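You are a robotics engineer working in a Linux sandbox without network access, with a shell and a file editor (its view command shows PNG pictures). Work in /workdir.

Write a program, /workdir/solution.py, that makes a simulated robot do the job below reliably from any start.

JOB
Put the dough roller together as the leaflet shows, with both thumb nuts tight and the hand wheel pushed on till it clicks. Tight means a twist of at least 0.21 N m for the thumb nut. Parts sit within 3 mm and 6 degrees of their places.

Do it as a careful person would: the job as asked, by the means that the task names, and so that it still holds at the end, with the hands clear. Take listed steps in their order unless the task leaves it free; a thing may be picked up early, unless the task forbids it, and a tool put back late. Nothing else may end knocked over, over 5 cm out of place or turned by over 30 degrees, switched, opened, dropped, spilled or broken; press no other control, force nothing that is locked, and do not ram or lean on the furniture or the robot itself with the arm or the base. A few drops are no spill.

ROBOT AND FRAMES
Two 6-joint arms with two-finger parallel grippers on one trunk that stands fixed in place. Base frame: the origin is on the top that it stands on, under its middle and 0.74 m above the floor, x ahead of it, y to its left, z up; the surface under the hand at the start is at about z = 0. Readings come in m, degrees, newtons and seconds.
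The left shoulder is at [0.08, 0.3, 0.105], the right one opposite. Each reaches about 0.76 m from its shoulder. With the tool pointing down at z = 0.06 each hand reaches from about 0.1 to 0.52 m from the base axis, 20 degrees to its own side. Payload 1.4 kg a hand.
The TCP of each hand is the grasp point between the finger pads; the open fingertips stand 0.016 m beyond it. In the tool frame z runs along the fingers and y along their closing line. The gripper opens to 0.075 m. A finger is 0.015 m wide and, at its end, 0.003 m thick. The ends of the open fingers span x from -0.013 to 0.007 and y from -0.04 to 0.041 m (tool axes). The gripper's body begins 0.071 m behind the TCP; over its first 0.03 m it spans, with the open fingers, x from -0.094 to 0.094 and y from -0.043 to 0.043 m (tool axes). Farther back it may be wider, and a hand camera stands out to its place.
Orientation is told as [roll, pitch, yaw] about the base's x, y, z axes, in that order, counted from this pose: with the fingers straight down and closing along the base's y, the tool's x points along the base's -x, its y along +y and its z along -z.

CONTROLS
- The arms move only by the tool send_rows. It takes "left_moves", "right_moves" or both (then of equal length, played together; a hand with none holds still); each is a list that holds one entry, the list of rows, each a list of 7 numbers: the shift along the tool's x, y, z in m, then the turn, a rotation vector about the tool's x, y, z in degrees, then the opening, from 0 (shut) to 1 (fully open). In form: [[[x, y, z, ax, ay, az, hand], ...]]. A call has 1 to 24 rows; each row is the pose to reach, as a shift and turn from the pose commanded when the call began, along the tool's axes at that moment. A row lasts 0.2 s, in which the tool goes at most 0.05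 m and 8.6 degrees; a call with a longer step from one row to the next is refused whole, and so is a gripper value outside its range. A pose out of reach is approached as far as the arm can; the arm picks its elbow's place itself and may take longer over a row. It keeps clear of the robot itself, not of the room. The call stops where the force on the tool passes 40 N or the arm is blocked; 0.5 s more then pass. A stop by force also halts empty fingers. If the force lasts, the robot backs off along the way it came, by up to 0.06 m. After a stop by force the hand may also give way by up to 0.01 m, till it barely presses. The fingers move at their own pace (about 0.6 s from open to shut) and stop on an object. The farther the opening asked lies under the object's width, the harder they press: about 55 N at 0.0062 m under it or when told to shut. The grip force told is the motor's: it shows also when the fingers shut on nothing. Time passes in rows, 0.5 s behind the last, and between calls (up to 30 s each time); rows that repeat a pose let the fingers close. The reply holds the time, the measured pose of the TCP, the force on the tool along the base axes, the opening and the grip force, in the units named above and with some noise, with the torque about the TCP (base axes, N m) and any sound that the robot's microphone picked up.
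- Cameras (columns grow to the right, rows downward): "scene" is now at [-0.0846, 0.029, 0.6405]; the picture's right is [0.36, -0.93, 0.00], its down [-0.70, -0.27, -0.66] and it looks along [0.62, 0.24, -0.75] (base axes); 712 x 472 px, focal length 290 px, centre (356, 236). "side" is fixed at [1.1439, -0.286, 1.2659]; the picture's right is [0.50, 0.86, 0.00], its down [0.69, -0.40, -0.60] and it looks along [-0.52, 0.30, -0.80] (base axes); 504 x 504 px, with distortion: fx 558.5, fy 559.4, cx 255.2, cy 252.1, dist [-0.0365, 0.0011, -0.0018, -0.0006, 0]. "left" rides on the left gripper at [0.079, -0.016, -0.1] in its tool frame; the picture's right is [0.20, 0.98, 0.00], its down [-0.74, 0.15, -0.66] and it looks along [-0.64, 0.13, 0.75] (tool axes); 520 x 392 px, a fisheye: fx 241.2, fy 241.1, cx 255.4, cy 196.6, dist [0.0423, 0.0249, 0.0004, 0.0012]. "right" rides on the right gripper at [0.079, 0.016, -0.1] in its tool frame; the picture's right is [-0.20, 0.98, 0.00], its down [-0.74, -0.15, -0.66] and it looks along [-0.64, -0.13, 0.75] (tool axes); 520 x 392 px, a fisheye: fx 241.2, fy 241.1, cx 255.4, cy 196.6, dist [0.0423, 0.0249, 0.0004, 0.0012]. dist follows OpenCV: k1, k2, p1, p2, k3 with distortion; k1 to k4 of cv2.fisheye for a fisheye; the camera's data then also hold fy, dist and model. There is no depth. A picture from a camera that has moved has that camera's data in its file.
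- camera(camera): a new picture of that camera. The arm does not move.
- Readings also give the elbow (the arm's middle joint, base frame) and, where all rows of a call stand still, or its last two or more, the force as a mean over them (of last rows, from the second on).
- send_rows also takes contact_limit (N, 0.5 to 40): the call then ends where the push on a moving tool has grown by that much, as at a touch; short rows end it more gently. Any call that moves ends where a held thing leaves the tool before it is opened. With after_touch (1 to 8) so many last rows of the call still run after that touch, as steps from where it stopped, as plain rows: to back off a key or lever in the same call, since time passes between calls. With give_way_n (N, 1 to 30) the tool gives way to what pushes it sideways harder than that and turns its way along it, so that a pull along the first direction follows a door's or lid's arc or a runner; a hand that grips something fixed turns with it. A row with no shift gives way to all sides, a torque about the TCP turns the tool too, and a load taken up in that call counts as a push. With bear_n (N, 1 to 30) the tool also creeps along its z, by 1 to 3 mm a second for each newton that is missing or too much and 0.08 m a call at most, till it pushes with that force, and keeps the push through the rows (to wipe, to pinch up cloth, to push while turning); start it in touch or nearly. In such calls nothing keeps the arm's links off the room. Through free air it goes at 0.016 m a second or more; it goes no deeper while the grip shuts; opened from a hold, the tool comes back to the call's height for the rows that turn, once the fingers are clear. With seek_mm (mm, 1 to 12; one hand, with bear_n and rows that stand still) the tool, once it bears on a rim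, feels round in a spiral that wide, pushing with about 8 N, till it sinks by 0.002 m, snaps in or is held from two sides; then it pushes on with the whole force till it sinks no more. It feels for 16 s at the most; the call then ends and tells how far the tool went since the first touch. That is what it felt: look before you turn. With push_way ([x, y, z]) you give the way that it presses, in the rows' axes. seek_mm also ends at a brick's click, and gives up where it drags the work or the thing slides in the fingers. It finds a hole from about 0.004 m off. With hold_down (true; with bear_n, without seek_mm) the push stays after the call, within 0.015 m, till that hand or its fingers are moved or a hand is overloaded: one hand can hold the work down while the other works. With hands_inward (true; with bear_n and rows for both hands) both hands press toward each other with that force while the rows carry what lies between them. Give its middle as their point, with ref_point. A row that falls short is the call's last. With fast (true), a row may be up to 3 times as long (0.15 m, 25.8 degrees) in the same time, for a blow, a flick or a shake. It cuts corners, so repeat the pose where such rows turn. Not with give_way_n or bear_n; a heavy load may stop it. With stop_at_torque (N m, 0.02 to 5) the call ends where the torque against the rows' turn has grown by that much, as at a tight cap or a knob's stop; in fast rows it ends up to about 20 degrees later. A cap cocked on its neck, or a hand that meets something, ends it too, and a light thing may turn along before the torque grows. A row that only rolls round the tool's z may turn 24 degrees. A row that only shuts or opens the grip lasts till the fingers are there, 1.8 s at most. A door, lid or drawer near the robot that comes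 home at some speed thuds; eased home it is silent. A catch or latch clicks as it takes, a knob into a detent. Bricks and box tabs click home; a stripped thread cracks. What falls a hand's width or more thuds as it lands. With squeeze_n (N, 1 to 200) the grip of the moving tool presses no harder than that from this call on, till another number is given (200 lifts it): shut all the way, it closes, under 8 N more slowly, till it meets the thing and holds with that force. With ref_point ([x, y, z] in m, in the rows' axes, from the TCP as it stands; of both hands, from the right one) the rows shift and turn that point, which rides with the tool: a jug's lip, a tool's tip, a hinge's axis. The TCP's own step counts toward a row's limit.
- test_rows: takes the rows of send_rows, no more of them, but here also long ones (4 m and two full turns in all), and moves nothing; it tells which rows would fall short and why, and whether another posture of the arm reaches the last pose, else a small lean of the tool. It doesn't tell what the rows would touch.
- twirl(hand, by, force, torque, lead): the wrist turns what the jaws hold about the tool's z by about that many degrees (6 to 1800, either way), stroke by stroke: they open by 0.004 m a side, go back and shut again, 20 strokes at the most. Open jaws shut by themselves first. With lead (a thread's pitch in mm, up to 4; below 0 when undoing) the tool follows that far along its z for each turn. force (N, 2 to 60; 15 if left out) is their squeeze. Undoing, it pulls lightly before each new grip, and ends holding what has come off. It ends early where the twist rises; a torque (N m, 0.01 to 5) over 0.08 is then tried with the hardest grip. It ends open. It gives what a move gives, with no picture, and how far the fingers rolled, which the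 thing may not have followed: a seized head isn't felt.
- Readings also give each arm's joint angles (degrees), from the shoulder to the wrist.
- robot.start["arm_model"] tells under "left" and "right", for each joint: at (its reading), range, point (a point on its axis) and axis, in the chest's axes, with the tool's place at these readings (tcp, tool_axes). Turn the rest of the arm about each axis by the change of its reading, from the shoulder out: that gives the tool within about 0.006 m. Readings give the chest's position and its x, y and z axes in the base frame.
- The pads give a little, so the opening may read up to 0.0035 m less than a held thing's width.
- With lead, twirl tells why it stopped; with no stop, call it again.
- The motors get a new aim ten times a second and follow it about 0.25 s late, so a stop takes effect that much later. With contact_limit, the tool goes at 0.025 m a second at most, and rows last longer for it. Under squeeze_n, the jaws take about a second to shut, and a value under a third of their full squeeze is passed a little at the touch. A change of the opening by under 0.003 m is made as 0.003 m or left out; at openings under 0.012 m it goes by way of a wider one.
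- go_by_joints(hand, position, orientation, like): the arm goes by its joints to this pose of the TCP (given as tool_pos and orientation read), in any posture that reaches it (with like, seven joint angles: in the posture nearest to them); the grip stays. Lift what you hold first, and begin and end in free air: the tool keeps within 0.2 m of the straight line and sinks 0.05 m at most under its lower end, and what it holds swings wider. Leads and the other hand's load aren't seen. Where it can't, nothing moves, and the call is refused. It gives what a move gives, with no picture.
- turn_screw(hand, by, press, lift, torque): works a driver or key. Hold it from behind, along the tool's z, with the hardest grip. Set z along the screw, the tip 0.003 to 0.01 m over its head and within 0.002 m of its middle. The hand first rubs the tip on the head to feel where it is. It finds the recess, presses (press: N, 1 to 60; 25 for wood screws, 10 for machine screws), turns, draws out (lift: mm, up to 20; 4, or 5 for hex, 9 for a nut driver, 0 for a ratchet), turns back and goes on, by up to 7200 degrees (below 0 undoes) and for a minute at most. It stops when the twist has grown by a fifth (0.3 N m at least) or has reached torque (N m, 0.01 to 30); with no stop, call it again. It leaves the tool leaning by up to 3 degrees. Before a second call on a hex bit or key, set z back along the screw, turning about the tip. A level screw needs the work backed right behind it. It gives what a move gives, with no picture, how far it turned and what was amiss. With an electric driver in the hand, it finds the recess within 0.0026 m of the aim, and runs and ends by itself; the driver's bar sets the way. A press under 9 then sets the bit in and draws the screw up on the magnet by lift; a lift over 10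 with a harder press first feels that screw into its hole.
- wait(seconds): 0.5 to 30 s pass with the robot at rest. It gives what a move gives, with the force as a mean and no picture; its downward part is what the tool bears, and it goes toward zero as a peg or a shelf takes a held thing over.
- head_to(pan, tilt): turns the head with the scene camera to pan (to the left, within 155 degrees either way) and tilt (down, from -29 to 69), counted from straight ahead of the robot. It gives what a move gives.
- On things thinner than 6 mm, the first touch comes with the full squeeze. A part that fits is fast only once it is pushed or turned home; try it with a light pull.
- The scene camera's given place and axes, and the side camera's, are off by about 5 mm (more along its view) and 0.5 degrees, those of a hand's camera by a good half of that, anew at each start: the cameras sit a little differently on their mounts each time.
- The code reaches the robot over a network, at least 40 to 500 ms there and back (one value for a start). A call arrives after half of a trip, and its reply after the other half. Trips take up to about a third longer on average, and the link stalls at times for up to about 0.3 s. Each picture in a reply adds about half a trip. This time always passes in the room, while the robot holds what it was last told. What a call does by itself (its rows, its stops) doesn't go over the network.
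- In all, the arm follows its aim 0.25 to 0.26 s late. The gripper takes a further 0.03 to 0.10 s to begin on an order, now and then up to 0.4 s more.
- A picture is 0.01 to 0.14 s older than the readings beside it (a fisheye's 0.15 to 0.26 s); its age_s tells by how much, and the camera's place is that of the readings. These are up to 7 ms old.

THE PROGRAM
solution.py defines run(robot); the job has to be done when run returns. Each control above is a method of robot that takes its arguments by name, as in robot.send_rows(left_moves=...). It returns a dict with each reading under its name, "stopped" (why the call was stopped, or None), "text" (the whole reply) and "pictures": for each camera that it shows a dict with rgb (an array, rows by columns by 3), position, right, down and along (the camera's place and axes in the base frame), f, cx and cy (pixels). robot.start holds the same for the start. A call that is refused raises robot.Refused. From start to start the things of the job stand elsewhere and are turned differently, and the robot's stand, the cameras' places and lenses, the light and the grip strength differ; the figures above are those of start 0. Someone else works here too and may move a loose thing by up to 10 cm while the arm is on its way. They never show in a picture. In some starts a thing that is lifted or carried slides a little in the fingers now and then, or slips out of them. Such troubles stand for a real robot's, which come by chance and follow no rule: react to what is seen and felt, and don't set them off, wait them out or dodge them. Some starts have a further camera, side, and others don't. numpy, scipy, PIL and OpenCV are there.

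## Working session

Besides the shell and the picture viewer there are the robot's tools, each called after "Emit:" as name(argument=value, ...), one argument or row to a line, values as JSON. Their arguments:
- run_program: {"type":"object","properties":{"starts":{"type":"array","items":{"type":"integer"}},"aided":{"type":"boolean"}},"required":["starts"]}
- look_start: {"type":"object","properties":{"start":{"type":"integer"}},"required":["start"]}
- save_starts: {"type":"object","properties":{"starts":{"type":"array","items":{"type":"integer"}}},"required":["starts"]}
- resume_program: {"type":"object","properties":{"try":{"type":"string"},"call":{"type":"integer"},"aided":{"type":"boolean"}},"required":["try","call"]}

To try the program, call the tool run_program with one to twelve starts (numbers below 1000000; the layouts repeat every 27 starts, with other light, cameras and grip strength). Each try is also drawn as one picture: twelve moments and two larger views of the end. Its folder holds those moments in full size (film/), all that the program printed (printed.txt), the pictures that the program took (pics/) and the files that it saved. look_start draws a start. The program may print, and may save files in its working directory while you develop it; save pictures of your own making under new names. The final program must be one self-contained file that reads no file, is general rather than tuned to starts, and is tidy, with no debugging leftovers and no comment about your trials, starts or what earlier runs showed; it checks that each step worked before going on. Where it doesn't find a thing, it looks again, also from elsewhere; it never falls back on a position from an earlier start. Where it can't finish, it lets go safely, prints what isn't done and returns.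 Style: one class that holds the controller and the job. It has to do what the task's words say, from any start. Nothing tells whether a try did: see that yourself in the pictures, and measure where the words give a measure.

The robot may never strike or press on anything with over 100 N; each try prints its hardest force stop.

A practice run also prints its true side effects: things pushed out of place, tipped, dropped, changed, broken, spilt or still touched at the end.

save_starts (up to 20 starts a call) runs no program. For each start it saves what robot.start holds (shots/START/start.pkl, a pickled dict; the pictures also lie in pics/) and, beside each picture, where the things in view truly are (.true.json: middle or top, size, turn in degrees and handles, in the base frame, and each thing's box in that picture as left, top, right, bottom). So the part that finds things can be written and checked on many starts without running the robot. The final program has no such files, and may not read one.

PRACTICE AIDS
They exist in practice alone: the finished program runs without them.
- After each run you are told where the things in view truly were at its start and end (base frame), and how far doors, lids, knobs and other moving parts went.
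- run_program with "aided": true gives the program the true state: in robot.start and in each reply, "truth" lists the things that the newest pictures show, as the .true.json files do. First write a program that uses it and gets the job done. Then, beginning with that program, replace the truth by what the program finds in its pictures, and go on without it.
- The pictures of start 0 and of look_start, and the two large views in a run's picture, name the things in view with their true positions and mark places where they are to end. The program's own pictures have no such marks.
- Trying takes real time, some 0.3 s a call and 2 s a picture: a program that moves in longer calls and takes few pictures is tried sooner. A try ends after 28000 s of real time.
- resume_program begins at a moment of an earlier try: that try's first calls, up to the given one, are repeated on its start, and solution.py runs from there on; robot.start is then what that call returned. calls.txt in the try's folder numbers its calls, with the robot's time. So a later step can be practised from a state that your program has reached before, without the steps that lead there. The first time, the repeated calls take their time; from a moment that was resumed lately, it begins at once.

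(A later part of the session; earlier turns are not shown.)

```bash
cd /workdir && cat src/a_geom* src/b_shape* src/c_models*
```

```text
"""Puts the dough roller together as its leaflet shows.

Every part is found by fitting its edge model to a picture. The hand's camera sees the held
part and the frame together, so a part is lined up by sight and then let down by feel.
Lengths are in metres and angles in radians, except in the models, which are in millimetres.
"""
from contextlib import suppress
from itertools import product
from types import SimpleNamespace as Record

import cv2
import numpy as np
from scipy.spatial import Delaunay
from scipy.spatial.transform import Rotation

rad, norm = np.radians, np.linalg.norm
X, Y, Z = AXES = np.eye(3)
CORNERS = np.array(list(product((-1, 1), repeat=3)))
DOWN = np.diag([-1.0, 1.0, -1.0])


# ---------------------------------------------------------------- poses

def unit(v):
    return v / (norm(v, axis=-1, keepdims=True) + 1e-12)


def rot(vector):
    return Rotation.from_rotvec(np.array(vector, float)).as_matrix()


def rotvec(R):
    return Rotation.from_matrix(np.array(R, float)).as_rotvec()


def pose(R=AXES, p=(0, 0, 0)):
    T = np.zeros(np.broadcast_shapes(np.shape(R)[:-2], np.shape(p)[:-1]) + (4, 4))
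    T[..., :3, :3], T[..., :3, 3], T[..., 3, 3] = R, p, 1
    return T


def shift(p):
    return pose(AXES, p)


def planar(x, y, yaw, z=0.0):
    return pose(rot(np.multiply.outer(yaw, Z)), np.stack(np.broadcast_arrays(x, y, z), -1))


def inv(T):
    R = np.swapaxes(T[..., :3, :3], -1, -2)
    return pose(R, -(R @ T[..., :3, 3:])[..., 0])


def apply(T, P):
    return np.asarray(P) @ np.swapaxes(T[..., :3, :3], -1, -2) + (T[..., None, :3, 3] if T.ndim > 2 else T[:3, 3])


def twist(d):
    return pose(rot(d[3:]), d[:3])


def adjoint(T):
    """Carries a twist from a pose's own frame to the outer one."""
    carry = np.kron(np.eye(2), T[:3, :3])
    carry[:3, 3:] = np.cross(T[:3, 3], T[:3, :3].T).T
    return carry


def turned(axis, degrees):
    return pose(rot(np.outer(rad(degrees), axis)))


def gap(A, B):
    """The shift and turn from pose A to pose B, along the outer axes."""
    return np.concatenate([B[..., :3, 3] - A[..., :3, 3],
                           rotvec(B[..., :3, :3] @ np.swapaxes(A[..., :3, :3], -1, -2))], -1)


def likeness(poses, others):
    """For each pose, how many of the others are about the same."""
    return sum(np.exp(-4 * (((poses - T) * [1, 1, 1, 10]) ** 2).sum((-1, -2))) for T in others)


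def between(A, B, count):
    d = np.outer(np.arange(1, count + 1) / count, gap(A, B))
    return pose(rot(d[:, 3:]) @ A[:3, :3], A[:3, 3] + d[:, :3])


def yaw_of(T):
    return np.arctan2(T[..., 1, 0] - T[..., 0, 1], T[..., 0, 0] + T[..., 1, 1])


def wrap(angle, period=2 * np.pi):
    return (angle + period / 2) % period - period / 2


# ---------------------------------------------------------------- the arm's kinematics
# Joints: heading, shoulder, elbow, wrist pitch, wrist yaw, roll. `side` is 1 on the left, -1 on the right.
# The elbow is kept a little bent, lest it swing through its straight position (CRANK).

UPPER, FORE, CRANK, WRIST = 0.264, np.hypot(0.245, 0.06), np.arctan2(0.06, 0.245), 0.074
SHOULDER = np.array([0.02, 0.105])
TOOL = np.array([0.044, 0.0, 0.1663])
LOW, HIGH = rad([-148, -88, 23, -88, -88, -118]), rad([148, 118, 175, 88, 88, 118])


def arm_base(side):
    return np.array([0.06, 0.3 * side, 0.0])


def forward(side, q):
    """The tool's pose, a point on each joint's axis, and these axes."""
    q = np.asarray(q, float)
    zero = 0 * q[..., 0]
    out = np.stack([np.cos(q[..., 0]), np.sin(q[..., 0]), zero], -1)
    across = np.cross(Z, out)
    pitch = np.cumsum(q[..., 1:4], -1)[..., None]
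    points = [arm_base(side) + 0 * out, arm_base(side) + SHOULDER[0] * out + SHOULDER[1] * Z]
    for length, angle in zip((UPPER, FORE, WRIST), np.moveaxis(pitch, -2, 0) - np.reshape([0, CRANK, 0], (3,) + (1,) * q.ndim)):
        link = np.sin(angle) * out + np.cos(angle) * Z
        points.append(points[-1] + length * link)
    hinge = np.cross(link, across)
    yaw, roll = q[..., 4:5], q[..., 5:6]
    z = np.cos(yaw) * link + np.sin(yaw) * across
    x = np.sin(roll) * np.cross(hinge, z) - np.cos(roll) * hinge
    R = np.stack([x, np.cross(z, x), z], -1)
    return (pose(R, points[-1] + R @ TOOL), np.stack(points + points[-1:], -2),
            np.stack([Z + 0 * out, across, across, across, hinge, z], -2))


def jacobian(side, q, point=None):
    T, points, axes = forward(side, q)
    return np.vstack([np.cross(axes, (T[:3, 3] if point is None else point) - points).T, axes.T])


def inverse(side, T):
    """Joint angles for tool poses. Toward a pose beyond its length the arm is stretched out."""
    x, z = T[..., :3, 0], T[..., :3, 2]
    w = T[..., :3, 3] - T[..., :3, :3] @ TOOL - arm_base(side)
    heading = np.arctan2(w[..., 1], w[..., 0])
    out = unit(w * [1, 1, 0])
    across = np.cross(Z, out)
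    pitch = np.pi - np.arctan2((z * out).sum(-1), -z[..., 2])
    hinge = -np.cos(pitch)[..., None] * out + np.sin(pitch)[..., None] * Z
    roll = np.arctan2((x * np.cross(hinge, z)).sum(-1), -(x * hinge).sum(-1))
    r = (w * out).sum(-1) - SHOULDER[0] - WRIST * np.sin(pitch)
    h = w[..., 2] - SHOULDER[1] - WRIST * np.cos(pitch)
    cos = (r * r + h * h - UPPER ** 2 - FORE ** 2) / (2 * UPPER * FORE)
    bend = np.arccos(np.clip(cos, -1, np.cos(LOW[2] - CRANK)))
    shoulder = np.arctan2(r, h) - np.arctan2(FORE * np.sin(bend), UPPER + FORE * np.cos(bend))
    return np.stack([heading, shoulder, bend + CRANK, wrap(pitch - shoulder - bend - CRANK),
                     np.arcsin(np.clip((z * across).sum(-1), -1, 1)), roll], -1)


# ---------------------------------------------------------------- solids and their edges

PLAIN, WHITE, RED, BLUE, BLACK, BRASS = range(6)


def box(x0, x1, y0, y1, z0, z1, tint=PLAIN, fillet=0.0, weight=1.0):
    a, b = np.array([x0, y0, z0]) / 1e3, np.array([x1, y1, z1]) / 1e3
    return Record(mid=(a + b) / 2, half=np.abs(b - a) / 2, axis=None, tint=tint, fillet=fillet / 1e3,
                  weight=weight, cut=False)


def rod(axis, u, v, radius, low, high, tint=PLAIN, weight=1.0, cut=False):
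    """A cylinder along a coordinate axis; u and v are its other two coordinates."""
    return Record(mid=np.insert([u / 1e3, v / 1e3], axis, (low + high) / 2e3),
                  half=np.insert([radius / 1e3] * 2, axis, abs(high - low) / 2e3),
                  axis=axis, tint=tint, fillet=0.0, weight=weight, cut=cut)


def clearance(solid, P):
    """Signed distance of points from a solid."""
    d = [np.abs(P[..., k] - solid.mid[k]) for k in range(3)]
    if solid.axis is None:
        d = np.array([a - half for a, half in zip(d, solid.half)])
    else:
        k, i, j = solid.axis, (solid.axis + 1) % 3, (solid.axis + 2) % 3
        d = np.array([d[k] - solid.half[k], np.hypot(d[i], d[j]) - solid.half[i]])
    return norm(np.maximum(d, 0), axis=0) + np.minimum(d.max(0), 0)


def distance(shape, P):
    d = np.min([clearance(s, P) for s in shape.solids], 0)
    for s in shape.cuts:
        d = np.maximum(d, -clearance(s, P))
    return d


def edge_samples(solid, step):
    """Rows of place, tangent, the two faces' normals, rounding radius, flank (of a rod) and weight."""
    mid, half, fillet, rows = solid.mid, solid.half, solid.fillet, []

    def spread(length):
        count = max(2, round(length / step))
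        return (2 * np.arange(count)[:, None] + 1) / count - 1

    def add(P, tangent, first, second, radius, flank):
        rows.append(np.hstack([np.broadcast_to(a, (len(P), np.shape(a)[-1]))
                               for a in (P, tangent, first, second, [radius, flank, solid.weight])]))

    for k in range(3) if solid.axis is None else [solid.axis]:
        e, u, v = np.roll(AXES, -k, 0)
        along = mid + spread(2 * half[k]) * (half[k] - fillet) * e
        for a in (-1, 1):
            if solid.axis is None:
                for b in (-1, 1):
                    add(along + (a * u + b * v) * (half - fillet), e, a * u, b * v, fillet, 0)
                continue
            radius = half @ u
            angle = np.pi * spread(max(2 * np.pi * radius, 10 * step))
            out = np.cos(angle) * u + np.sin(angle) * v
            add(mid + a * half * e + radius * out, np.cross(e, out), a * e, -out if solid.cut else out, 0, 0)
            if not solid.cut:
                add(along, e, u, v, radius, a)
    return np.vstack(rows)


def shape_of(parts, step=0.002):
    """A model: its solids, and points on the edges that remain when they are joined."""
    shape = Record(solids=[s for s in parts if not s.cut], cuts=[s for s in parts if s.cut], slack=0.0, good_fit=0.8, outlines={})
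    rows = np.vstack([edge_samples(s, step) for s in parts if s.weight])
    first, second, radius, flank = rows[:, 6:9], rows[:, 9:12], rows[:, 12:13], rows[:, 13]
    corner = rows[:, :3] + radius * (first + second)
    filled = [distance(shape, corner + 1.5e-4 * (a * first + b * second)) < 0 for a, b in product((-1, 1), repeat=2)]
    rows = rows[(flank != 0) | filled[0] & (np.sum(filled, 0) % 2 == 1)]
    shape.P, shape.tangent, shape.first, shape.second = (rows[:, k:k + 3] for k in (0, 3, 6, 9))
    shape.radius, shape.flank, shape.weight, shape.step = *rows[:, 12:].T, np.full((len(rows), 1), step)
    shape.mid = np.array([s.mid for s in shape.solids])
    shape.half = np.array([s.half - 0.4 * s.fillet - 1e-4 for s in shape.solids])
    shape.round = np.array([(np.arange(3) != s.axis) & (s.axis is not None) for s in shape.solids])
    shape.tint = np.array([s.tint for s in shape.solids])
    shape.main = max(shape.solids, key=lambda s: (s.tint != PLAIN) * s.half.prod() * (norm(s.mid[:2]) < 0.02))
    low, high = (shape.mid - shape.half).min(0), (shape.mid + shape.half).max(0)
    shape.centre, shape.extent = (low + high) / 2, (high - low) / 2
    return shape


def joined(shape, part, place):
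    """How a model looks with a part added at a place. Its edges have some slack, since parts have play."""
    moved = vars(part) | {"P": part.P + place, "mid": part.mid + place}
    rows = {name: np.concatenate([vars(shape)[name], moved[name]])
            for name in ("P", "tangent", "first", "second", "radius", "flank", "weight", "step", "mid", "half", "round", "tint")}
    return Record(**vars(shape) | rows | {"slack": 0.0005, "outlines": {}})


def ray_hits(shape, eye, rays):
    """How far along each ray (in its own length) it enters each solid; inf where it misses."""
    start, rays = eye - shape.mid, np.where(np.abs(rays) < 1e-9, 1e-9, rays)
    near, far = -np.inf, np.inf
    for k in range(3):
        middle, width = -start[:, k] / rays[:, k:k + 1], shape.half[:, k] / np.abs(rays[:, k:k + 1])
        near, far = np.maximum(near, middle - width), np.minimum(far, middle + width)
    rods = shape.round.any(1)
    if rods.any():
        plane, start = shape.round[rods], start[rods]
        a, b = rays ** 2 @ plane.T, rays @ (start * plane).T
        square = b * b - a * ((start ** 2 * plane).sum(1) - (shape.half[rods] * plane).max(1) ** 2)
        root = np.sqrt(np.maximum(square, 0))
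        near[:, rods] = np.where(square > 0, np.maximum(near[:, rods], (-b - root) / a), np.inf)
        far[:, rods] = np.minimum(far[:, rods], (root - b) / a)
    return np.where((near < far) & (far > 0), near, np.inf)


def seen_edges(shape, eye):
    """The edge points that the shape itself doesn't hide: index, place, outward direction."""
    sight = shape.P - eye
    faces = (shape.first * sight).sum(1) < 0, (shape.second * sight).sum(1) < 0
    out, ridge = unit(np.cross(shape.tangent, sight)), unit(shape.first + shape.second)
    out *= np.where(shape.flank != 0, shape.flank, np.sign((out * ridge).sum(1) + 1e-12))[:, None]
    rim = (faces[0] != faces[1]) | (shape.flank != 0)
    square = sight - shape.tangent * (sight * shape.tangent).sum(1, keepdims=True)
    near = np.minimum(shape.radius / norm(square, axis=1), 1)[:, None]
    P = shape.P + shape.radius[:, None] * np.where(rim[:, None], np.sqrt(1 - near ** 2) * out - near * unit(square), ridge)
    index = np.flatnonzero(faces[0] | rim)
    rays = P[index] - eye
    index = index[ray_hits(shape, eye, rays).min(1) > 1 - 6e-4 / norm(rays, axis=1)]
    return index, P[index], out[index]


def outline(shape, eye, count=80):
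    """Points where a coloured solid ends, seen from about there: place, outward direction, tint."""
    direction, level = np.round(4 * unit(eye - shape.centre)), round(2 * np.log2(norm(eye - shape.centre)))
    key = (*direction, level)
    if key not in shape.outlines:
        eye = shape.centre + unit(direction + 0.01) * 2 ** (level / 2)
        index, P, out = seen_edges(shape, eye)
        hits = [ray_hits(shape, eye, P + way * 0.002 * out - eye) for way in (-1, 1)]
        inner, outer = (np.where(np.isfinite(h.min(1)), shape.tint[h.argmin(1)], PLAIN) for h in hits)
        share = norm(np.cross(shape.tangent[index], unit(P - eye)), axis=1) * (inner != PLAIN) * (inner != outer)
        share = share / np.sqrt(np.bincount(inner, share)[inner] + 1e-9)
        pick = np.searchsorted(np.cumsum(share), (np.arange(count) + 0.5) / count * share.sum())
        shape.outlines[key] = np.column_stack([P, out, inner])[pick] if len(P) else np.zeros((count, 7))
    return shape.outlines[key]


# ---------------------------------------------------------------- the things, in millimetres
# Each is modelled as it sits in the roller: x away from the robot, y along the rollers to the gears, z up.

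CHEEK, STUD, PLATE_X, PLATE_Y = 116.0, 28.2, 67.9, 80.5
SLOT_FLOOR, POST_TOP, STUD_TOP, PIN_TOP, REST_TOP, REST_PIN_TOP = 50.0, 138.1, 161.2, 147.5, 77.8, 89.0
BRASS_HEIGHT, BLUE_HEIGHT, NUT_SEAT = 20.0, 47.5, 146.2


def frame_solids():
    solids = [box(-104, 104, -140, 140, 1, 6.2, WHITE)]
    for s in (-1, 1):
        solids += [box(-39.6, 39.6, s * 108, s * 123.7, 6.2, SLOT_FLOOR, RED, 0.4),
                   box(s * 34.6, s * 39.9, -108, 108, 6.2, 39.3, RED, 0.5),
                   rod(2, STUD, s * CHEEK, 3.9, POST_TOP, STUD_TOP), rod(2, -STUD, s * CHEEK, 3.6, POST_TOP, PIN_TOP, weight=0.3)]
        for r in (-1, 1):
            solids += [box(r * 15.7, r * 39.6, s * 108, s * 123.7, SLOT_FLOOR, POST_TOP, RED, 0.4),
                       box(r * 48.4, r * 88.5, s * 72.8, s * 88.4, 6.2, REST_TOP, PLAIN, 0.6),
                       rod(2, r * PLATE_X, s * PLATE_Y, 3, REST_TOP, REST_PIN_TOP)]
    return solids


def block_solids(height, tint, grooves):
    return ([box(-14.4, 14.4, -8.8, 8.8, 0, height, tint, 0.3)]
            + [box(-20.4, 20.4, s * 8.8, s * 12.7, 0, height, tint, 0.3) for s in (-1, 1)]
            + [rod(1, 0, z, 6.5, -12.7, 12.7, cut=True) for z in grooves])


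def roller_solids(stub):
    return [rod(1, 0, 0, 22.2, -90.1, 90.1, WHITE), rod(1, 0, 0, 13, -98.3, 98.3), rod(1, 0, 0, 5.9, -stub, 133.5),
            rod(1, 0, 0, 25.5, 133.5, 141.7, BLACK, 0.05)]


def bridge_solids():
    solids = [box(-11.1, 11.1, -104, 104, 3.6, 8, WHITE, 0.5), box(-10.4, 10.4, -69.8, 69.8, 8, 22.2, BLACK, 1.8)]
    for s in (-1, 1):
        solids += [box(-40, 40, s * 104, s * 128, 0, 8, WHITE, 0.5)]
        solids += [rod(2, r * STUD, s * CHEEK, 4.8, 0, 8, cut=True) for r in (-1, 1)]
    return solids


def wheel_shape(*knob):
    """Seen edge on, only the short ends of its outline tell how far off the wheel is, so they count more and all has to fit."""
    solids = [rod(1, 0, 0, 42.2, -8, 8, RED), rod(1, 0, 0, 16, -9.5, 9.5, RED, 0.1), *knob]
    hollows = [rod(1, 0, 0, *size, weight=0.1, cut=True) for size in ((7.3, -9.5, 9.5), (33.9, 7, 8), (33.9, -8, -7))]
    shape = shape_of(solids + hollows, 0.0015)
    shape.weight[shape.flank != 0] *= 4
    shape.weight[shape.P[:, 1] < -0.035] = 4
    shape.good_fit = 1.0
    return shape


SHAPES = {
    "frame": shape_of(frame_solids()),
    "bearing": shape_of(block_solids(BRASS_HEIGHT, BRASS, [BRASS_HEIGHT]), 0.001),
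    "cap": shape_of(block_solids(BRASS_HEIGHT, BRASS, [0]), 0.001),
    "block": shape_of(block_solids(BLUE_HEIGHT, BLUE, [0, BLUE_HEIGHT]), 0.001),
    "drive roller": shape_of(roller_solids(154.5) + [rod(1, 0, 0, 8.5, -136.5, -132.5)]),
    "upper roller": shape_of(roller_solids(134.5)),
    "bridge": shape_of(bridge_solids(), 0.0015),
    "nut": shape_of([rod(2, 0, 0, 15.1, 6.25, 18, BLACK), rod(2, 0, 0, 9.9, 0, 6.25, weight=0.5),
                     rod(2, 0, 0, 4.8, 0, 18, cut=True)], 0.001),
    "plate": shape_of([box(-27.5, 27.5, -95.7, 95.7, 0, 12, WHITE, 0.3)]
                      + [rod(2, 0, s * PLATE_Y, 4.5, 0, 12, cut=True) for s in (-1, 1)], 0.0015),
    "wheel": wheel_shape(rod(1, 0, 33.5, 8, -35.3, -8, BLACK, 0.3)),
    "tin": shape_of([rod(2, 0, 0, 66, 0, 164, weight=0.5), rod(2, 0, 0, 67.5, 155, 164), rod(2, 0, 0, 66.4, 48, 108),
                     rod(2, 0, 0, 12, 164, 178)], 0.005),
    "mast": shape_of([rod(2, 0, 0, 62, 0, 650)], 0.05),
    "cradle": shape_of([box(-45, 45, -110, 110, -34, -28)] + [box(-45, 45, s * 110, s * 122, -34, -4) for s in (-1, 1)], 0.05),
    "stand": shape_of([box(-38, 38, -24, 24, -52, -46), box(-30, 30, -13, 13, -46, -26)], 0.05),
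    "leaflet": shape_of([box(0, 3, -212, 212, 0, 303, WHITE)], 0.006),
}

# What is sought of a part in its seat: there the wheel may turn, and its knob be anywhere.
SEATED = SHAPES | {"wheel": wheel_shape()}

# How each thing stands at the start, above its place on the table.
RESTS = {kind: np.eye(4) for kind in SHAPES} | {
    "drive roller": shift(0.034 * Z), "upper roller": shift(0.034 * Z), "wheel": shift(0.052 * Z),
    "leaflet": pose(rot(rad(30) * Y))}

# How things may lie on the bare table: the blocks upright, on one of four sides, or upside down.
# A bearing that is upside down is a cap.
BLOCKS = ("bearing", "cap", "block")
SIDES = rot(np.array([0 * X, X, Y, -X, -Y, 2 * Y]) * np.pi / 2)
LIES = {kind: pose(SIDES, np.outer(np.abs(SIDES[:, 2]) @ SHAPES[kind].extent, Z)) @ shift(-SHAPES[kind].centre) for kind in BLOCKS}
LIES |= {kind: shift([0.023 * ("roller" in kind) * Z]) for kind in SHAPES if kind not in BLOCKS}
FLIPS = {kind: pose(rot(np.pi * Y), 2 * SHAPES[kind].centre) for kind in SHAPES}

# The turn about the upright after which a thing looks the same, or within which it is sought.
PERIODS = {"nut": 0.1, "bearing": np.pi, "cap": np.pi, "block": np.pi, "plate": np.pi, "bridge": np.pi,
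           "frame": np.pi, "leaflet": np.pi}

# The left hand's camera in the tool frame, and its fingers' outlines from their inner faces. The right is mirrored.
MOUNT = pose(Rotation.from_matrix([[0.20282, -0.73845, -0.64308], [0.97922, 0.15315, 0.13296],
                                   [0.0003, -0.65669, 0.75416]]).as_matrix(), [0.07905, -0.0161, -0.1001])
FINGERS = np.array([
    [[5.6, 24.3, -68.0], [7.1, 22.7, -49.3], [7.1, 7.1, -12.4], [7.3, 2.5, 12.9],
     [-4.0, 0.3, 15.3], [-19.7, 0.5, -2.1], [-45.7, 2.0, -33.2], [-80.0, 2.0, -68.0]],
    [[6.6, -25.0, -61.5], [6.8, -24.9, -54.4], [6.6, -7.4, -12.3], [7.1, -2.8, 11.7],
     [-3.0, 0.2, 14.4], [-20.8, -0.3, -2.9], [-51.7, -1.9, -46.6], [-80.0, -2.0, -68.0]]]) / 1e3
FULL_OPENING = 0.075
```

```bash
cd /workdir && cat src/d_vision*
```

```text
# ---------------------------------------------------------------- pictures

def ramp(value, zero, one):
    return np.clip((value - zero) / (one - zero), 0, 1)


def view_of(picture):
    """A picture made ready for fitting: its lens, its colours, and where it is usable."""
    rgb = picture["rgb"].astype(np.float32)
    axes = np.array([picture["right"], picture["down"], picture["along"]], float).T
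    view = Record(pose=pose(rot(rotvec(axes)), picture["position"]), fisheye=picture.get("model") == "fisheye",
                  focal=np.array([picture["f"], picture.get("fy", picture["f"])]),
                  centre=np.array([picture["cx"], picture["cy"]]), dist=picture.get("dist"), rgb=picture["rgb"],
                  sees=lambda P: P[:, 2] > 0.02)
    view.colour = cv2.GaussianBlur(rgb @ np.float32([[1 / 3, 1.2, 0.5], [1 / 3, -1.2, 0.5], [1 / 3, 0, -1]]), (0, 0), 0.6)
    view.free = np.zeros(rgb.shape[:2], np.uint8)
    view.free[2:-2, 2:-2] = 1
    if view.fisheye:
        view.free[norm(np.indices(rgb.shape[:2]).T - view.centre[::-1], axis=-1).T > 285] = 0
    view.whole = view.free.copy()
    return view


def tints_of(view, halo=None):
    """For each tint, how much each pixel looks like it rather than like the wooden table.

    Brass is yellow or shines; with a halo, a shine counts only within so many pixels round something yellow."""
    rgb, usable = view.rgb.astype(np.float32), view.free > 0
    r, g, b = np.moveaxis(np.log(cv2.GaussianBlur(rgb, (0, 0), 0.8) + 25), -1, 0)
    light, red, yellow = (r + g + b) / 3, 1.6 * (r - g), 1.2 * ((r + g) / 2 - b)
    grey = usable & (np.abs(red) < 0.22) & (np.abs(yellow) < 0.25) & (light > 4.0)
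    if grey.sum() > 500:
        red, yellow = red - np.percentile(red[grey], 20), yellow - np.percentile(yellow[grey], 15)
    wood = np.float32(usable & (light > 4.3) & (red > 0.15) & (red < 0.75) & (yellow > 0.17) & (yellow < 1.6 * red) & (yellow > 0.8 * red))
    wide = [cv2.GaussianBlur(cv2.resize(wood * a, None, fx=0.25, fy=0.25, interpolation=cv2.INTER_AREA), (0, 0), 5)
            + 0.01 * np.median(a[wood > 0] if wood.any() else a) for a in (light, red, yellow, 1 + 0 * light)]
    table = [cv2.resize(a / wide[3], rgb.shape[1::-1]) for a in wide[:3]]
    light, hue = light - table[0], (red + yellow) / np.maximum(table[1] + table[2], 0.3)
    tints = np.zeros((6,) + rgb.shape[:2], np.float32)
    tints[WHITE] = ramp(hue, 0.65, 0.35) * ramp(yellow, -0.25, -0.15) * ramp(light, -0.2, 0.1)
    tints[RED] = ramp(red - table[1], 0.1, 0.35) * ramp(red - yellow, 0.05, 0.2)
    tints[BLUE] = ramp(yellow, -0.05, -0.2)
    tints[BLACK] = ramp(hue + 0.5 * np.minimum(light + 0.2, 0), 0.7, 0.4) * ramp(yellow, -0.25, -0.1) * ramp(light, 0.15, -0.15)
    gold, shine = ramp(yellow - table[2], 0.12, 0.3), ramp(light, 0.08, 0.22) * ramp(hue + light, 0.55, 0.8)
    if halo:
        near = cv2.dilate(cv2.erode(gold * ramp(yellow - red, -0.05, 0.1), np.ones((2, 2))), np.ones((halo, halo)))
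        gold, shine = gold * near, shine * near
    tints[BRASS] = np.maximum(gold, shine) * ramp(hue, 0.15, 0.35) * ramp(red - yellow, 0.3, 0.15)
    return tints


def project(view, P):
    """Pixels of points in the camera's frame."""
    if not view.fisheye:
        return P[..., :2] / np.maximum(P[..., 2:], 1e-3) * view.focal + view.centre
    off = np.hypot(P[..., 0], P[..., 1]) + 1e-12
    angle = np.minimum(np.arctan2(off, P[..., 2]), 1.4)
    bent = angle * np.polyval([*view.dist[::-1], 1], angle * angle)
    return P[..., :2] * (bent / off)[..., None] * view.focal + view.centre


def sample(image, pixels):
    flat = pixels.astype(np.float32).reshape(1, -1, 2)
    parts = [cv2.remap(image, flat[:, k:k + 30000], None, cv2.INTER_LINEAR) for k in range(0, flat.shape[1], 30000)]
    return np.hstack(parts).reshape(pixels.shape[:-1] + image.shape[2:])


def read(view, T, P):
    """The colours along a band of points on a thing at T (base frame), its mean tints, and whether all of it is seen."""
    pixels = project(view, apply(inv(view.pose) @ T, P))
    return Record(colour=sample(view.colour, pixels).mean(1), tints=[sample(t, pixels).mean() for t in view.tints],
                  seen=sample(view.free, pixels).min() > 0)


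def finger_lines(side, width):
    return (FINGERS + np.array([[Y], [-Y]]) * width / 2) * [1, side, 1]


def hide(view, P, border=2):
    """Marks the picture as unusable within the hull of these points (camera frame)."""
    hull = cv2.convexHull(np.int32(np.clip(project(view, P), -5000, 5000).round()))
    cv2.fillPoly(view.free, [hull], 0)
    cv2.polylines(view.free, [hull], True, 0, 2 * border)


def hide_hand(view, side, width, mount):
    share = np.linspace(0, 1, 5)[:, None, None]
    body = np.array([[8, -62, -68], [8, 0, -68], [8, 62, -68], [8, 62, -110], [8, -62, -110]]) / 1e3
    roots = [line[0] + np.array([[6, 0, 0], [-90, 0, 0], [6, -line[0, 1] * 1e3, 0], [-90, -line[0, 1] * 1e3, 0]]) / 1e3
             for line in finger_lines(side, width)]
    for corners in (*finger_lines(side, width), body, *roots):
        hide(view, apply(inv(mount), (corners * share + np.roll(corners, 1, 0) * (1 - share)).reshape(-1, 3)))


def hide_balls(view, balls):
    """Marks the picture as unusable behind these balls (base frame)."""
    P = apply(inv(view.pose), balls[:, :3])
    for pixel, depth, radius in zip(project(view, P), P[:, 2], balls[:, 3]):
        if depth > 0.1 and norm(pixel) < 3000:
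            cv2.circle(view.free, tuple(map(int, pixel)), int(1.15 * view.focal[0] * radius / depth + 4), 0, -1)


def past_fingers(P, eye, width):
    """Which points (tool frame) the hand's camera sees beside or before the fingers."""
    seen = P[:, 2] > -0.06
    for axis, level in ((0, 0.007), (1, width / 2), (1, -width / 2)):
        share = (level - eye[axis]) / (P[:, axis] - eye[axis] + 1e-12)
        x, y, z = (eye + share[:, None] * (P - eye)).T * 1e3
        thick = np.interp(-z, [-15, 12, 50], [3, 8, 24])
        inside = (z < 16) & (x < 7.5) & (x > np.interp(-z, [-16, 2, 33, 68], [-6, -22, -48, -82]))
        inside &= (np.abs(y) > 500 * width - 0.8) & (np.abs(y) < 500 * width + thick + 1)
        seen &= ~(inside & (share > 0) & (share < 1.004))
    return seen


def finger_edges(side, width):
    """Points on the fingers' outlines: place, tangent and weight, as edges_in gives them."""
    P, tangent = [], []
    for line, (k, count) in product(finger_lines(side, width), ((0, 5), (1, 20), (2, 10), (4, 14), (5, 10))):
        P.append(line[k] + np.linspace(0.1, 0.9, count)[:, None] * (line[k + 1] - line[k]))
        tangent.append(np.tile(0.002 * unit(line[k + 1] - line[k]), (count, 1)))
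    return np.vstack(P), np.vstack(tangent), np.ones(sum(map(len, P)))


def find_mount(view, side, width):
    """Where the hand's camera sits in the tool frame, from the fingers that it sees."""
    nominal = inv(np.diag([1, side, 1, 1]) @ MOUNT @ np.diag([side, 1, 1, 1]))
    edges = P, tangent, _ = finger_edges(side, width)
    pixels = project(view, apply(nominal, P))
    normals = unit(project(view, apply(nominal, P + 0.01 * tangent)) - pixels)[:, ::-1] * [1, -1]
    middles = pixels.reshape(2, -1, 2).mean(1).repeat(len(P) // 2, 0)
    normals *= np.sign(((pixels - middles) * normals).sum(1))[:, None]
    shifts = np.array(list(product(np.arange(-0.012, 0.0121, 0.0015), repeat=3)))
    pixels = project(view, apply(nominal, P + shifts[:, None]))
    light = np.log(cv2.GaussianBlur(view.colour[..., 0], (0, 0), 1.0) + 15)
    contrast = np.clip(sample(light, pixels + 2 * normals) - sample(light, pixels - 2 * normals), -0.3, 0.3).mean(1)
    found = align(view, edges, nominal @ shift(shifts[contrast.argmax()]), nominal, variance(3, 3, 3, 0.2, 0.2, 0.2), (3, 2, 2, 1.5))
    return inv(found.pose)


def edges_in(view, shape, T, others=()):
    """The visible edge points of a shape at pose T; `others` are (shape, pose) that may hide them. Camera frame."""
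    index, P, _ = seen_edges(shape, inv(T)[:3, 3])
    rays = apply(T, P)
    keep = np.flatnonzero((sample(view.free, project(view, rays)) > 0) & view.sees(rays)) if len(P) else index
    for other, where in others:
        back = inv(where)
        keep = keep[ray_hits(other, back[:3, 3], rays[keep] @ back[:3, :3].T).min(1) > 0.997]
    return P[keep], (shape.tangent * shape.step)[index[keep]], shape.weight[index[keep]]


def match(view, pixels, normals, reach):
    """The offset along each normal to the likeliest edge in the picture, and how clear that edge is."""
    step = 0.5 if reach < 4 else 1.0
    across = np.arange(-reach - 1.5 * step - 0.5, reach + 1.5 * step + 0.51, step)
    along = np.multiply.outer([-1.0, 0, 1], normals[:, ::-1] * [1, -1]).swapaxes(0, 1)
    strip = sample(view.colour, pixels[:, None, None] + across[:, None, None] * normals[:, None, None] + along[:, None]).mean(2)
    k = round(1 / step)
    slope = norm(strip[:, k:] - strip[:, :-k], axis=-1) / (strip[..., 0].mean(1, keepdims=True) + 25)
    across = (across[k:] + across[:-k]) / 2
    peak = (slope[:, 1:-1] >= slope[:, 2:]) & (slope[:, 1:-1] > slope[:, :-2])
    best = (peak * np.sqrt(np.minimum(slope[:, 1:-1], 0.2)) * np.exp(-(across[1:-1] / reach) ** 2)).argmax(1) + 1
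    rows = np.arange(len(best))
    a, b, c = (slope[rows, best + k] for k in (-1, 0, 1))
    offset = across[best] + step * np.clip(0.5 * (a - c) / (a - 2 * b + c - 1e-9), -0.5, 0.5)
    return offset, ramp(b, 0.015, 0.075) * peak[rows, best - 1] * (sample(view.free, pixels + offset[:, None] * normals) > 0)


def align(view, edges, T, prior, spread, reaches, slack=0.0):
    """Moves pose T till the edge points lie on the picture's edges. `spread` is the prior's covariance.

    A seventh unknown lets the outline swell by a fraction of a pixel, as blur makes it do."""
    P, tangent, weight = edges
    if len(P) < 8:
        return Record(pose=T, quality=0.0, support=0.0, information=np.zeros((6, 6)))
    stiffness = np.eye(7) / 0.2 ** 2
    stiffness[:6, :6] = np.linalg.inv(spread)
    for reach in reaches:
        Q = apply(T, P)
        pixels = project(view, Q)
        run = (project(view, Q + 0.01 * tangent @ T[:3, :3].T) - pixels) * 100
        normals = unit(run)[:, ::-1] * [1, -1]
        loose = np.hypot(1, slack * view.focal[0] / norm(Q, axis=1, keepdims=True))
        offset, clear = match(view, pixels, normals * loose, reach)
        share = weight * np.minimum(1, norm(run, axis=1) / 2)
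        slope = np.stack([((project(view, Q + 1e-5 * e) - pixels) * normals).sum(1) * 1e5 for e in T[:3, :3].T], 1) / loose
        swell = (slope * (P - P.mean(0))).sum(1)
        J = np.column_stack([slope, np.cross(P, slope), unit(swell) * np.sqrt(len(P))])
        back, d = np.r_[gap(np.eye(4), inv(T) @ prior), 0], np.zeros(7)
        for scale in (0.6, 0.6, 0.25, 0.25, 0.25):
            trust = share * clear / (1 + ((offset - J @ d) / max(0.5, reach * scale)) ** 2) ** 2
            H = (J.T * trust) @ J
            d = np.linalg.solve(H + stiffness, J.T @ (trust * offset) + stiffness @ back)
        T = T @ twist(d[:6])
    support = (share * clear * (np.abs(offset - J @ d) < 0.8)).sum()
    return Record(pose=T, quality=support / share.sum(), support=support,
                  information=H[:6, :6] - np.outer(H[6, :6], H[6, :6]) / (H[6, 6] + stiffness[6, 6]))


def fit(view, shape, T, spread, others=(), prior=None, wide=False):
    prior = T if prior is None else prior
    for reaches in [(14, 10, 7)] * wide + [(4, 3, 3), (2, 2, 1.5)]:
        found = align(view, edges_in(view, shape, T, others), T, prior, spread, reaches, shape.slack)
        T = found.pose
    return found


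def showing_through(view, shape, T, assembly):
    """How well those edges of the assembly (its shape and pose) show that a thing at T (camera frame) would hide."""
    where = inv(view.pose) @ assembly[1]
    edges, core = edges_in(view, assembly[0], where), Record(**vars(shape) | {"half": shape.half - 0.0025})
    hidden = ray_hits(core, inv(T)[:3, 3], apply(where, edges[0]) @ T[:3, :3]).min(1) < 0.98
    found = align(view, [rows[hidden] for rows in edges], where, where, variance(0.2, 0.2, 0.2, 0.05, 0.05, 0.05), [1.5])
    return found.quality * ramp(found.support, 0, 15)


def agreement(view, shape, poses, depth, shades=False):
    """For each pose (camera frame), how well the shape's tints end at its outline, or at least their shades change."""
    eyes = inv(poses)[:, :3, 3] - shape.centre
    _, first, group = np.unique(np.round(np.column_stack([4 * unit(eyes), 2 * np.log2(norm(eyes, axis=1))])),
                                axis=0, return_index=True, return_inverse=True)
    marks = np.float32([outline(shape, eye + shape.centre) for eye in eyes[first]])[group]
    pixels = np.array([project(view, apply(np.float32(poses), marks[..., :3] + way * depth * marks[..., 3:6])) for way in (-1, 1)])
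    row, column = (np.int32(np.clip(pixels[..., 1 - k] + 0.5, 0, view.free.shape[k] - 1)) for k in (0, 1))
    (inner, outer), usable = view.tints[marks[..., 6].astype(int), row, column], view.free[row, column].all(0)
    if shades:
        outer = outer * ramp(np.ptp(np.log(view.colour[row, column, 0] + 25), axis=0), 0.15, 0.04)
    return ((inner - outer) * usable).sum(1) / np.maximum(usable.sum(1), 0.6 * usable.shape[1])


def climb(view, shape, poses, spread, rounds=5, count=300, shades=False):
    """A random search round these poses (camera frame), narrowing as it goes. Gives the best and its score."""
    random, root = np.random.default_rng(0), np.linalg.cholesky(spread + 1e-14 * np.eye(6))
    pixel = norm(apply(poses[0], shape.centre)) / view.focal[0]
    reach = np.sqrt(np.diag(spread)[:3].max() + np.diag(spread)[3:].max() * shape.extent.max() ** 2 / 2)
    for k in range(rounds):
        steps = random.normal(size=(count, 6)) @ root.T * 0.55 ** k
        poses = np.concatenate([poses, poses[np.arange(count) % len(poses)] @ pose(rot(steps[:, 3:]), steps[:, :3])])
        score = agreement(view, shape, poses, float(np.clip(reach * 0.55 ** k / 2, 1.5 * pixel, 0.008)), shades)
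        poses = poses[np.argsort(-score)[:8]]
    return poses[0], score.max()


def seek(view, shape, expected, spread, others=()):
    """Fits a shape that is about where it is expected, from the more starting points the worse it fits.

    An unlikely pose loses some of its quality."""
    random, root, best = np.random.default_rng(0), np.linalg.cholesky(spread), Record(quality=-1)
    for k in range(11):
        if k == 1:
            start = climb(view, shape, expected[None], 4 * spread)[0]
        else:
            start = expected if k < 3 else best.pose @ twist(1.5 * root @ random.normal(size=6))
        found = fit(view, shape, start, spread, others, expected, wide=k > 1)
        d = gap(np.eye(4), inv(expected) @ found.pose)
        found.quality -= 0.2 - 8 / (40 + d @ np.linalg.solve(spread, d))
        best = max(best, found, key=lambda f: f.quality)
        if best.quality > shape.good_fit - 0.015 * k:
            break
    return best


def variance(*sigma):
    """A pose's covariance from its spread: three lengths in mm, three angles in degrees."""
    return np.diag(np.r_[np.array(sigma[:3]) / 1e3, rad(sigma[3:])] ** 2)


def leeway(shape):
    """How far off the pose of a fallen thing may be."""
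    about = adjoint(shift(shape.centre))
    return about @ variance(4, 4, 4, *np.minimum(0.3 / shape.extent[[1, 0, 1]], 12)) @ about.T


def tinted(view, P, tint, hidden=0):
    """How much the picture has a tint at these points (base frame)."""
    pixels = project(view, apply(inv(view.pose), P))
    return np.where(sample(view.free, pixels) > 0, sample(view.tints[tint], pixels), hidden)


def spot(view, kind, centre, radius, count, allowed=None):
    """Looks for things of a kind that stand on the table round `centre`. Gives fits in the base frame, best first."""
    shape, rest, eye = SHAPES[kind], RESTS[kind], inv(view.pose)
    size = norm(shape.extent[:2])
    step = float(np.clip(size / 6, 0.005, 0.012))
    grid = np.array(list(product(np.arange(-radius, radius + step, step), repeat=2))) + centre[:2]
    grid = np.column_stack([grid, 0 * grid[:, 0] + apply(rest, shape.main.mid)[2]])
    grid = grid[(tinted(view, grid, shape.main.tint, size > 0.15) > 0.3) | (kind in ("leaflet", "frame"))]
    grid = grid[allowed(grid)] if allowed and len(grid) else grid
    if not len(grid):
        return []
    period = PERIODS.get(kind, 2 * np.pi)
    yaws = np.arange(-period / 2, period / 2, min(1.6 * step / size, 0.5))
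    pick = np.random.default_rng(0).permutation(len(grid) * len(yaws))[:30000]
    spots = np.column_stack([grid[pick // len(yaws), :2], yaws[pick % len(yaws)]])
    poses = eye @ planar(*spots.T) @ rest
    score = np.concatenate([agreement(view, shape, poses[k:k + 3000], min(0.8 * step, 0.008)) for k in range(0, len(poses), 3000)])
    turn = np.degrees(yaws[1] - yaws[0]) if len(yaws) > 1 else 0.1
    level = np.kron(np.eye(2), rest[:3, :3].T)
    found = []
    while len(found) < count and score.max() > 0.15:
        close = norm(spots[:, :2] - spots[score.argmax(), :2], axis=1) < max(0.03, 0.35 * size)
        tries, left = [], np.where(close, score, -1)
        while len(tries) < 3 and left.max() > 0.65 * score.max():
            best = left.argmax()
            T, colour = climb(view, shape, poses[best:best + 1], level @ variance(*[step * 1e3] * 2, 1.5, 0, 0, turn) @ level.T, 4, 150)
            tries.append(fit(view, shape, T, level @ variance(5, 5, 2, 0.5, 0.5, 8) @ level.T))
            tries[-1].colour = colour
            left[np.abs(wrap(spots[:, 2] - spots[best, 2], period)) < 0.6] = -1
        found.append(max(tries, key=lambda f: f.quality + 2 * f.colour))
        found[-1].pose = view.pose @ found[-1].pose
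        score[close] = -1
    return sorted(found, key=lambda f: -f.quality - f.colour)


def relief(P, obstacles):
    """How high the obstacles stand at these places on the table."""
    heights = np.zeros(len(P))
    for z in np.arange(0.003, 0.17, 0.003):
        heights[room_for(P[:, None] + z * Z, 0.0, obstacles, 0.002) < 0.001] = z
    return heights


def tumbled(view, kind, centre, radius, obstacles, count=150000):
    """Random poses in which a thing rests on the table or on the obstacles where the picture has its tint, and how steadily."""
    shape, random, steps = SHAPES[kind], np.random.default_rng(0), np.arange(-radius, radius, 0.004)
    grid = np.array(list(product(steps + centre[0], steps + centre[1], [0])))
    ground = np.float32(relief(grid, obstacles)).reshape(len(steps), -1)
    heights = np.linspace(ground, cv2.dilate(ground, np.ones([int(shape.extent.max() / 0.002)] * 2)), 5) + 0.012
    likely = tinted(view, grid + heights.reshape(5, -1, 1) * Z, shape.main.tint).max(0) > 0.3
    weight = (likely + 1e-9) / (1 + (2 * norm((grid - centre)[:, :2], axis=1) / radius) ** 2) ** 2
    lean = random.normal(size=(count, 3)) * np.minimum(0.02 / shape.extent[[1, 0, 2]], 0.5) * random.integers(2, size=(count, 3))
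    R = rot(np.outer(random.uniform(0, 2 * np.pi, count), Z)) @ rot(lean) @ random.choice(LIES[kind][:, :3, :3], count)
    places, P = random.choice(grid, count, p=weight / weight.sum()), shape.P[::len(shape.P) // 40] - shape.centre
    P, within = np.float32([P, np.clip(P, 0.004 - shape.extent, shape.extent - 0.004)])[:, None] @ np.float32(R).swapaxes(1, 2)
    sunk = sample(ground, (within + (places - grid[0])[:, None])[..., 1::-1] / 0.004) - P[..., 2]
    propped = np.min([np.where(P @ way > 0, sunk, -1).max(1) for way in turned(Z, range(0, 360, 60))[:, :3, 0]], 0)
    return pose(R, places + np.outer(sunk.max(1), Z) - R @ shape.centre), ramp(sunk.max(1) - propped, 0.02, 0.003)


def spot_fallen(view, kind, centre, radius, obstacles, assembly):
    """Looks for things of a kind that may lie anyhow. Gives fits in the base frame, best first."""
    view = Record(**vars(view) | {"tints": tints_of(view, 21)})
    shape, eye, shades, found = SHAPES[kind], inv(view.pose), kind not in BLOCKS, []
    poses, steady = tumbled(view, kind, centre, radius, obstacles)
    inside = tinted(view, apply(poses, shape.main.mid + 0.7 * shape.main.half * CORNERS), shape.main.tint, 0.5).mean(1)
    few = np.argsort(-inside - 0.25 * steady)[:30000]
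    poses, flat = eye @ poses[few], np.abs(poses[few, 2, :3]) > 0.999
    score = np.concatenate([agreement(view, shape, part, 0.004, shades) for part in np.split(poses, 10)]) * (0.7 + 0.3 * steady[few])
    middles, screens = apply(poses, shape.centre[None])[:, 0], [(other, eye @ T) for other, T in obstacles]
    spread = leeway(shape)

    def fitted(T, way=fit):
        """A fit, which counts for less if little of it is seen, if it sticks in something, or if it hides nothing."""
        found = way(view, shape, T, spread, screens)
        found.colour = agreement(view, shape, found.pose[None], 0.002, shades)[0]
        if found.quality > 0.55:
            P = apply(view.pose @ found.pose, shape.P[::3])
            share = len(edges_in(view, shape, found.pose, screens)[0]) / len(seen_edges(shape, inv(found.pose)[:3, 3])[0])
            found.quality *= (ramp(share, -0.4, 0.7) * ramp(min(room_for(P, 0.0, obstacles), P[:, 2].min() / 2), -0.02, -0.003)
                              * ramp(showing_through(view, shape, found.pose, assembly), 1.5, 0.3))
        found.merit = found.quality + found.colour / 2
        return found

    while len(found) < 6 and score.max() > 0.2:
        close = norm(np.cross(middles, unit(middles[score.argmax()])), axis=1) < 0.03
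        tries, left = [], np.where(close & (score > 0.55 * score.max()), score, 0)
        for group in [*flat.T] * 2 + [True] * 7:
            best = np.argmax(left * group)
            if left[best]:
                tries += [fitted(poses[best]), fitted(climb(view, shape, poses[[best]], spread, 4, 150, shades)[0])]
                alike = (np.abs((poses[:, :3, :3] * poses[best, :3, :3]).sum(1)) > 1 - 2 * spread[5, 5]).all(1)
                left[alike & (norm(middles - middles[best], axis=1) < 0.012)] = 0
        T = max(tries, key=lambda f: f.merit).pose
        found.append(max(fitted(T), fitted(T, seek), fitted(T @ FLIPS[kind]), key=lambda f: f.merit))
        found[-1].pose = view.pose @ found[-1].pose
        score[close] = -1
    return sorted(found, key=lambda f: -f.merit)


def spot_tins(view, xs, ys):
    """Looks for tins by their edges alone, since they mirror the table's colour. Gives poses in the base frame."""
    shape, eye = SHAPES["tin"], view.pose[:3, 3]
    x, y = np.array(list(product(xs, ys))).T
    poses = inv(view.pose) @ planar(x, y, np.arctan2(y - eye[1], x - eye[0]))
    _, P, out = seen_edges(shape, inv(poses)[:, :3, 3].mean(0))
    inner, outer = (project(view, apply(poses, P + way * 0.005 * out)) for way in (-1, 1))
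    a, b = sample(view.colour, inner), sample(view.colour, outer)
    contrast = np.minimum(norm(a - b, axis=-1) / (a[..., 0] + b[..., 0] + 50), 0.1)
    score, found = (contrast * sample(view.free, inner) * sample(view.free, outer)).mean(1), []
    for _ in range(3):
        close = np.hypot(x - x[score.argmax()], y - y[score.argmax()]) < 0.1
        fits = [fit(view, shape, T, variance(10, 10, 2, 0.3, 0.3, 0.1)) for T in poses[np.argsort(-score * close)[:4]]]
        found.append(max(fits, key=lambda f: f.quality * f.support))
        score[close] = 0
    return [view.pose @ f.pose for f in found if f.quality > 0.42 and f.support > 70]
```

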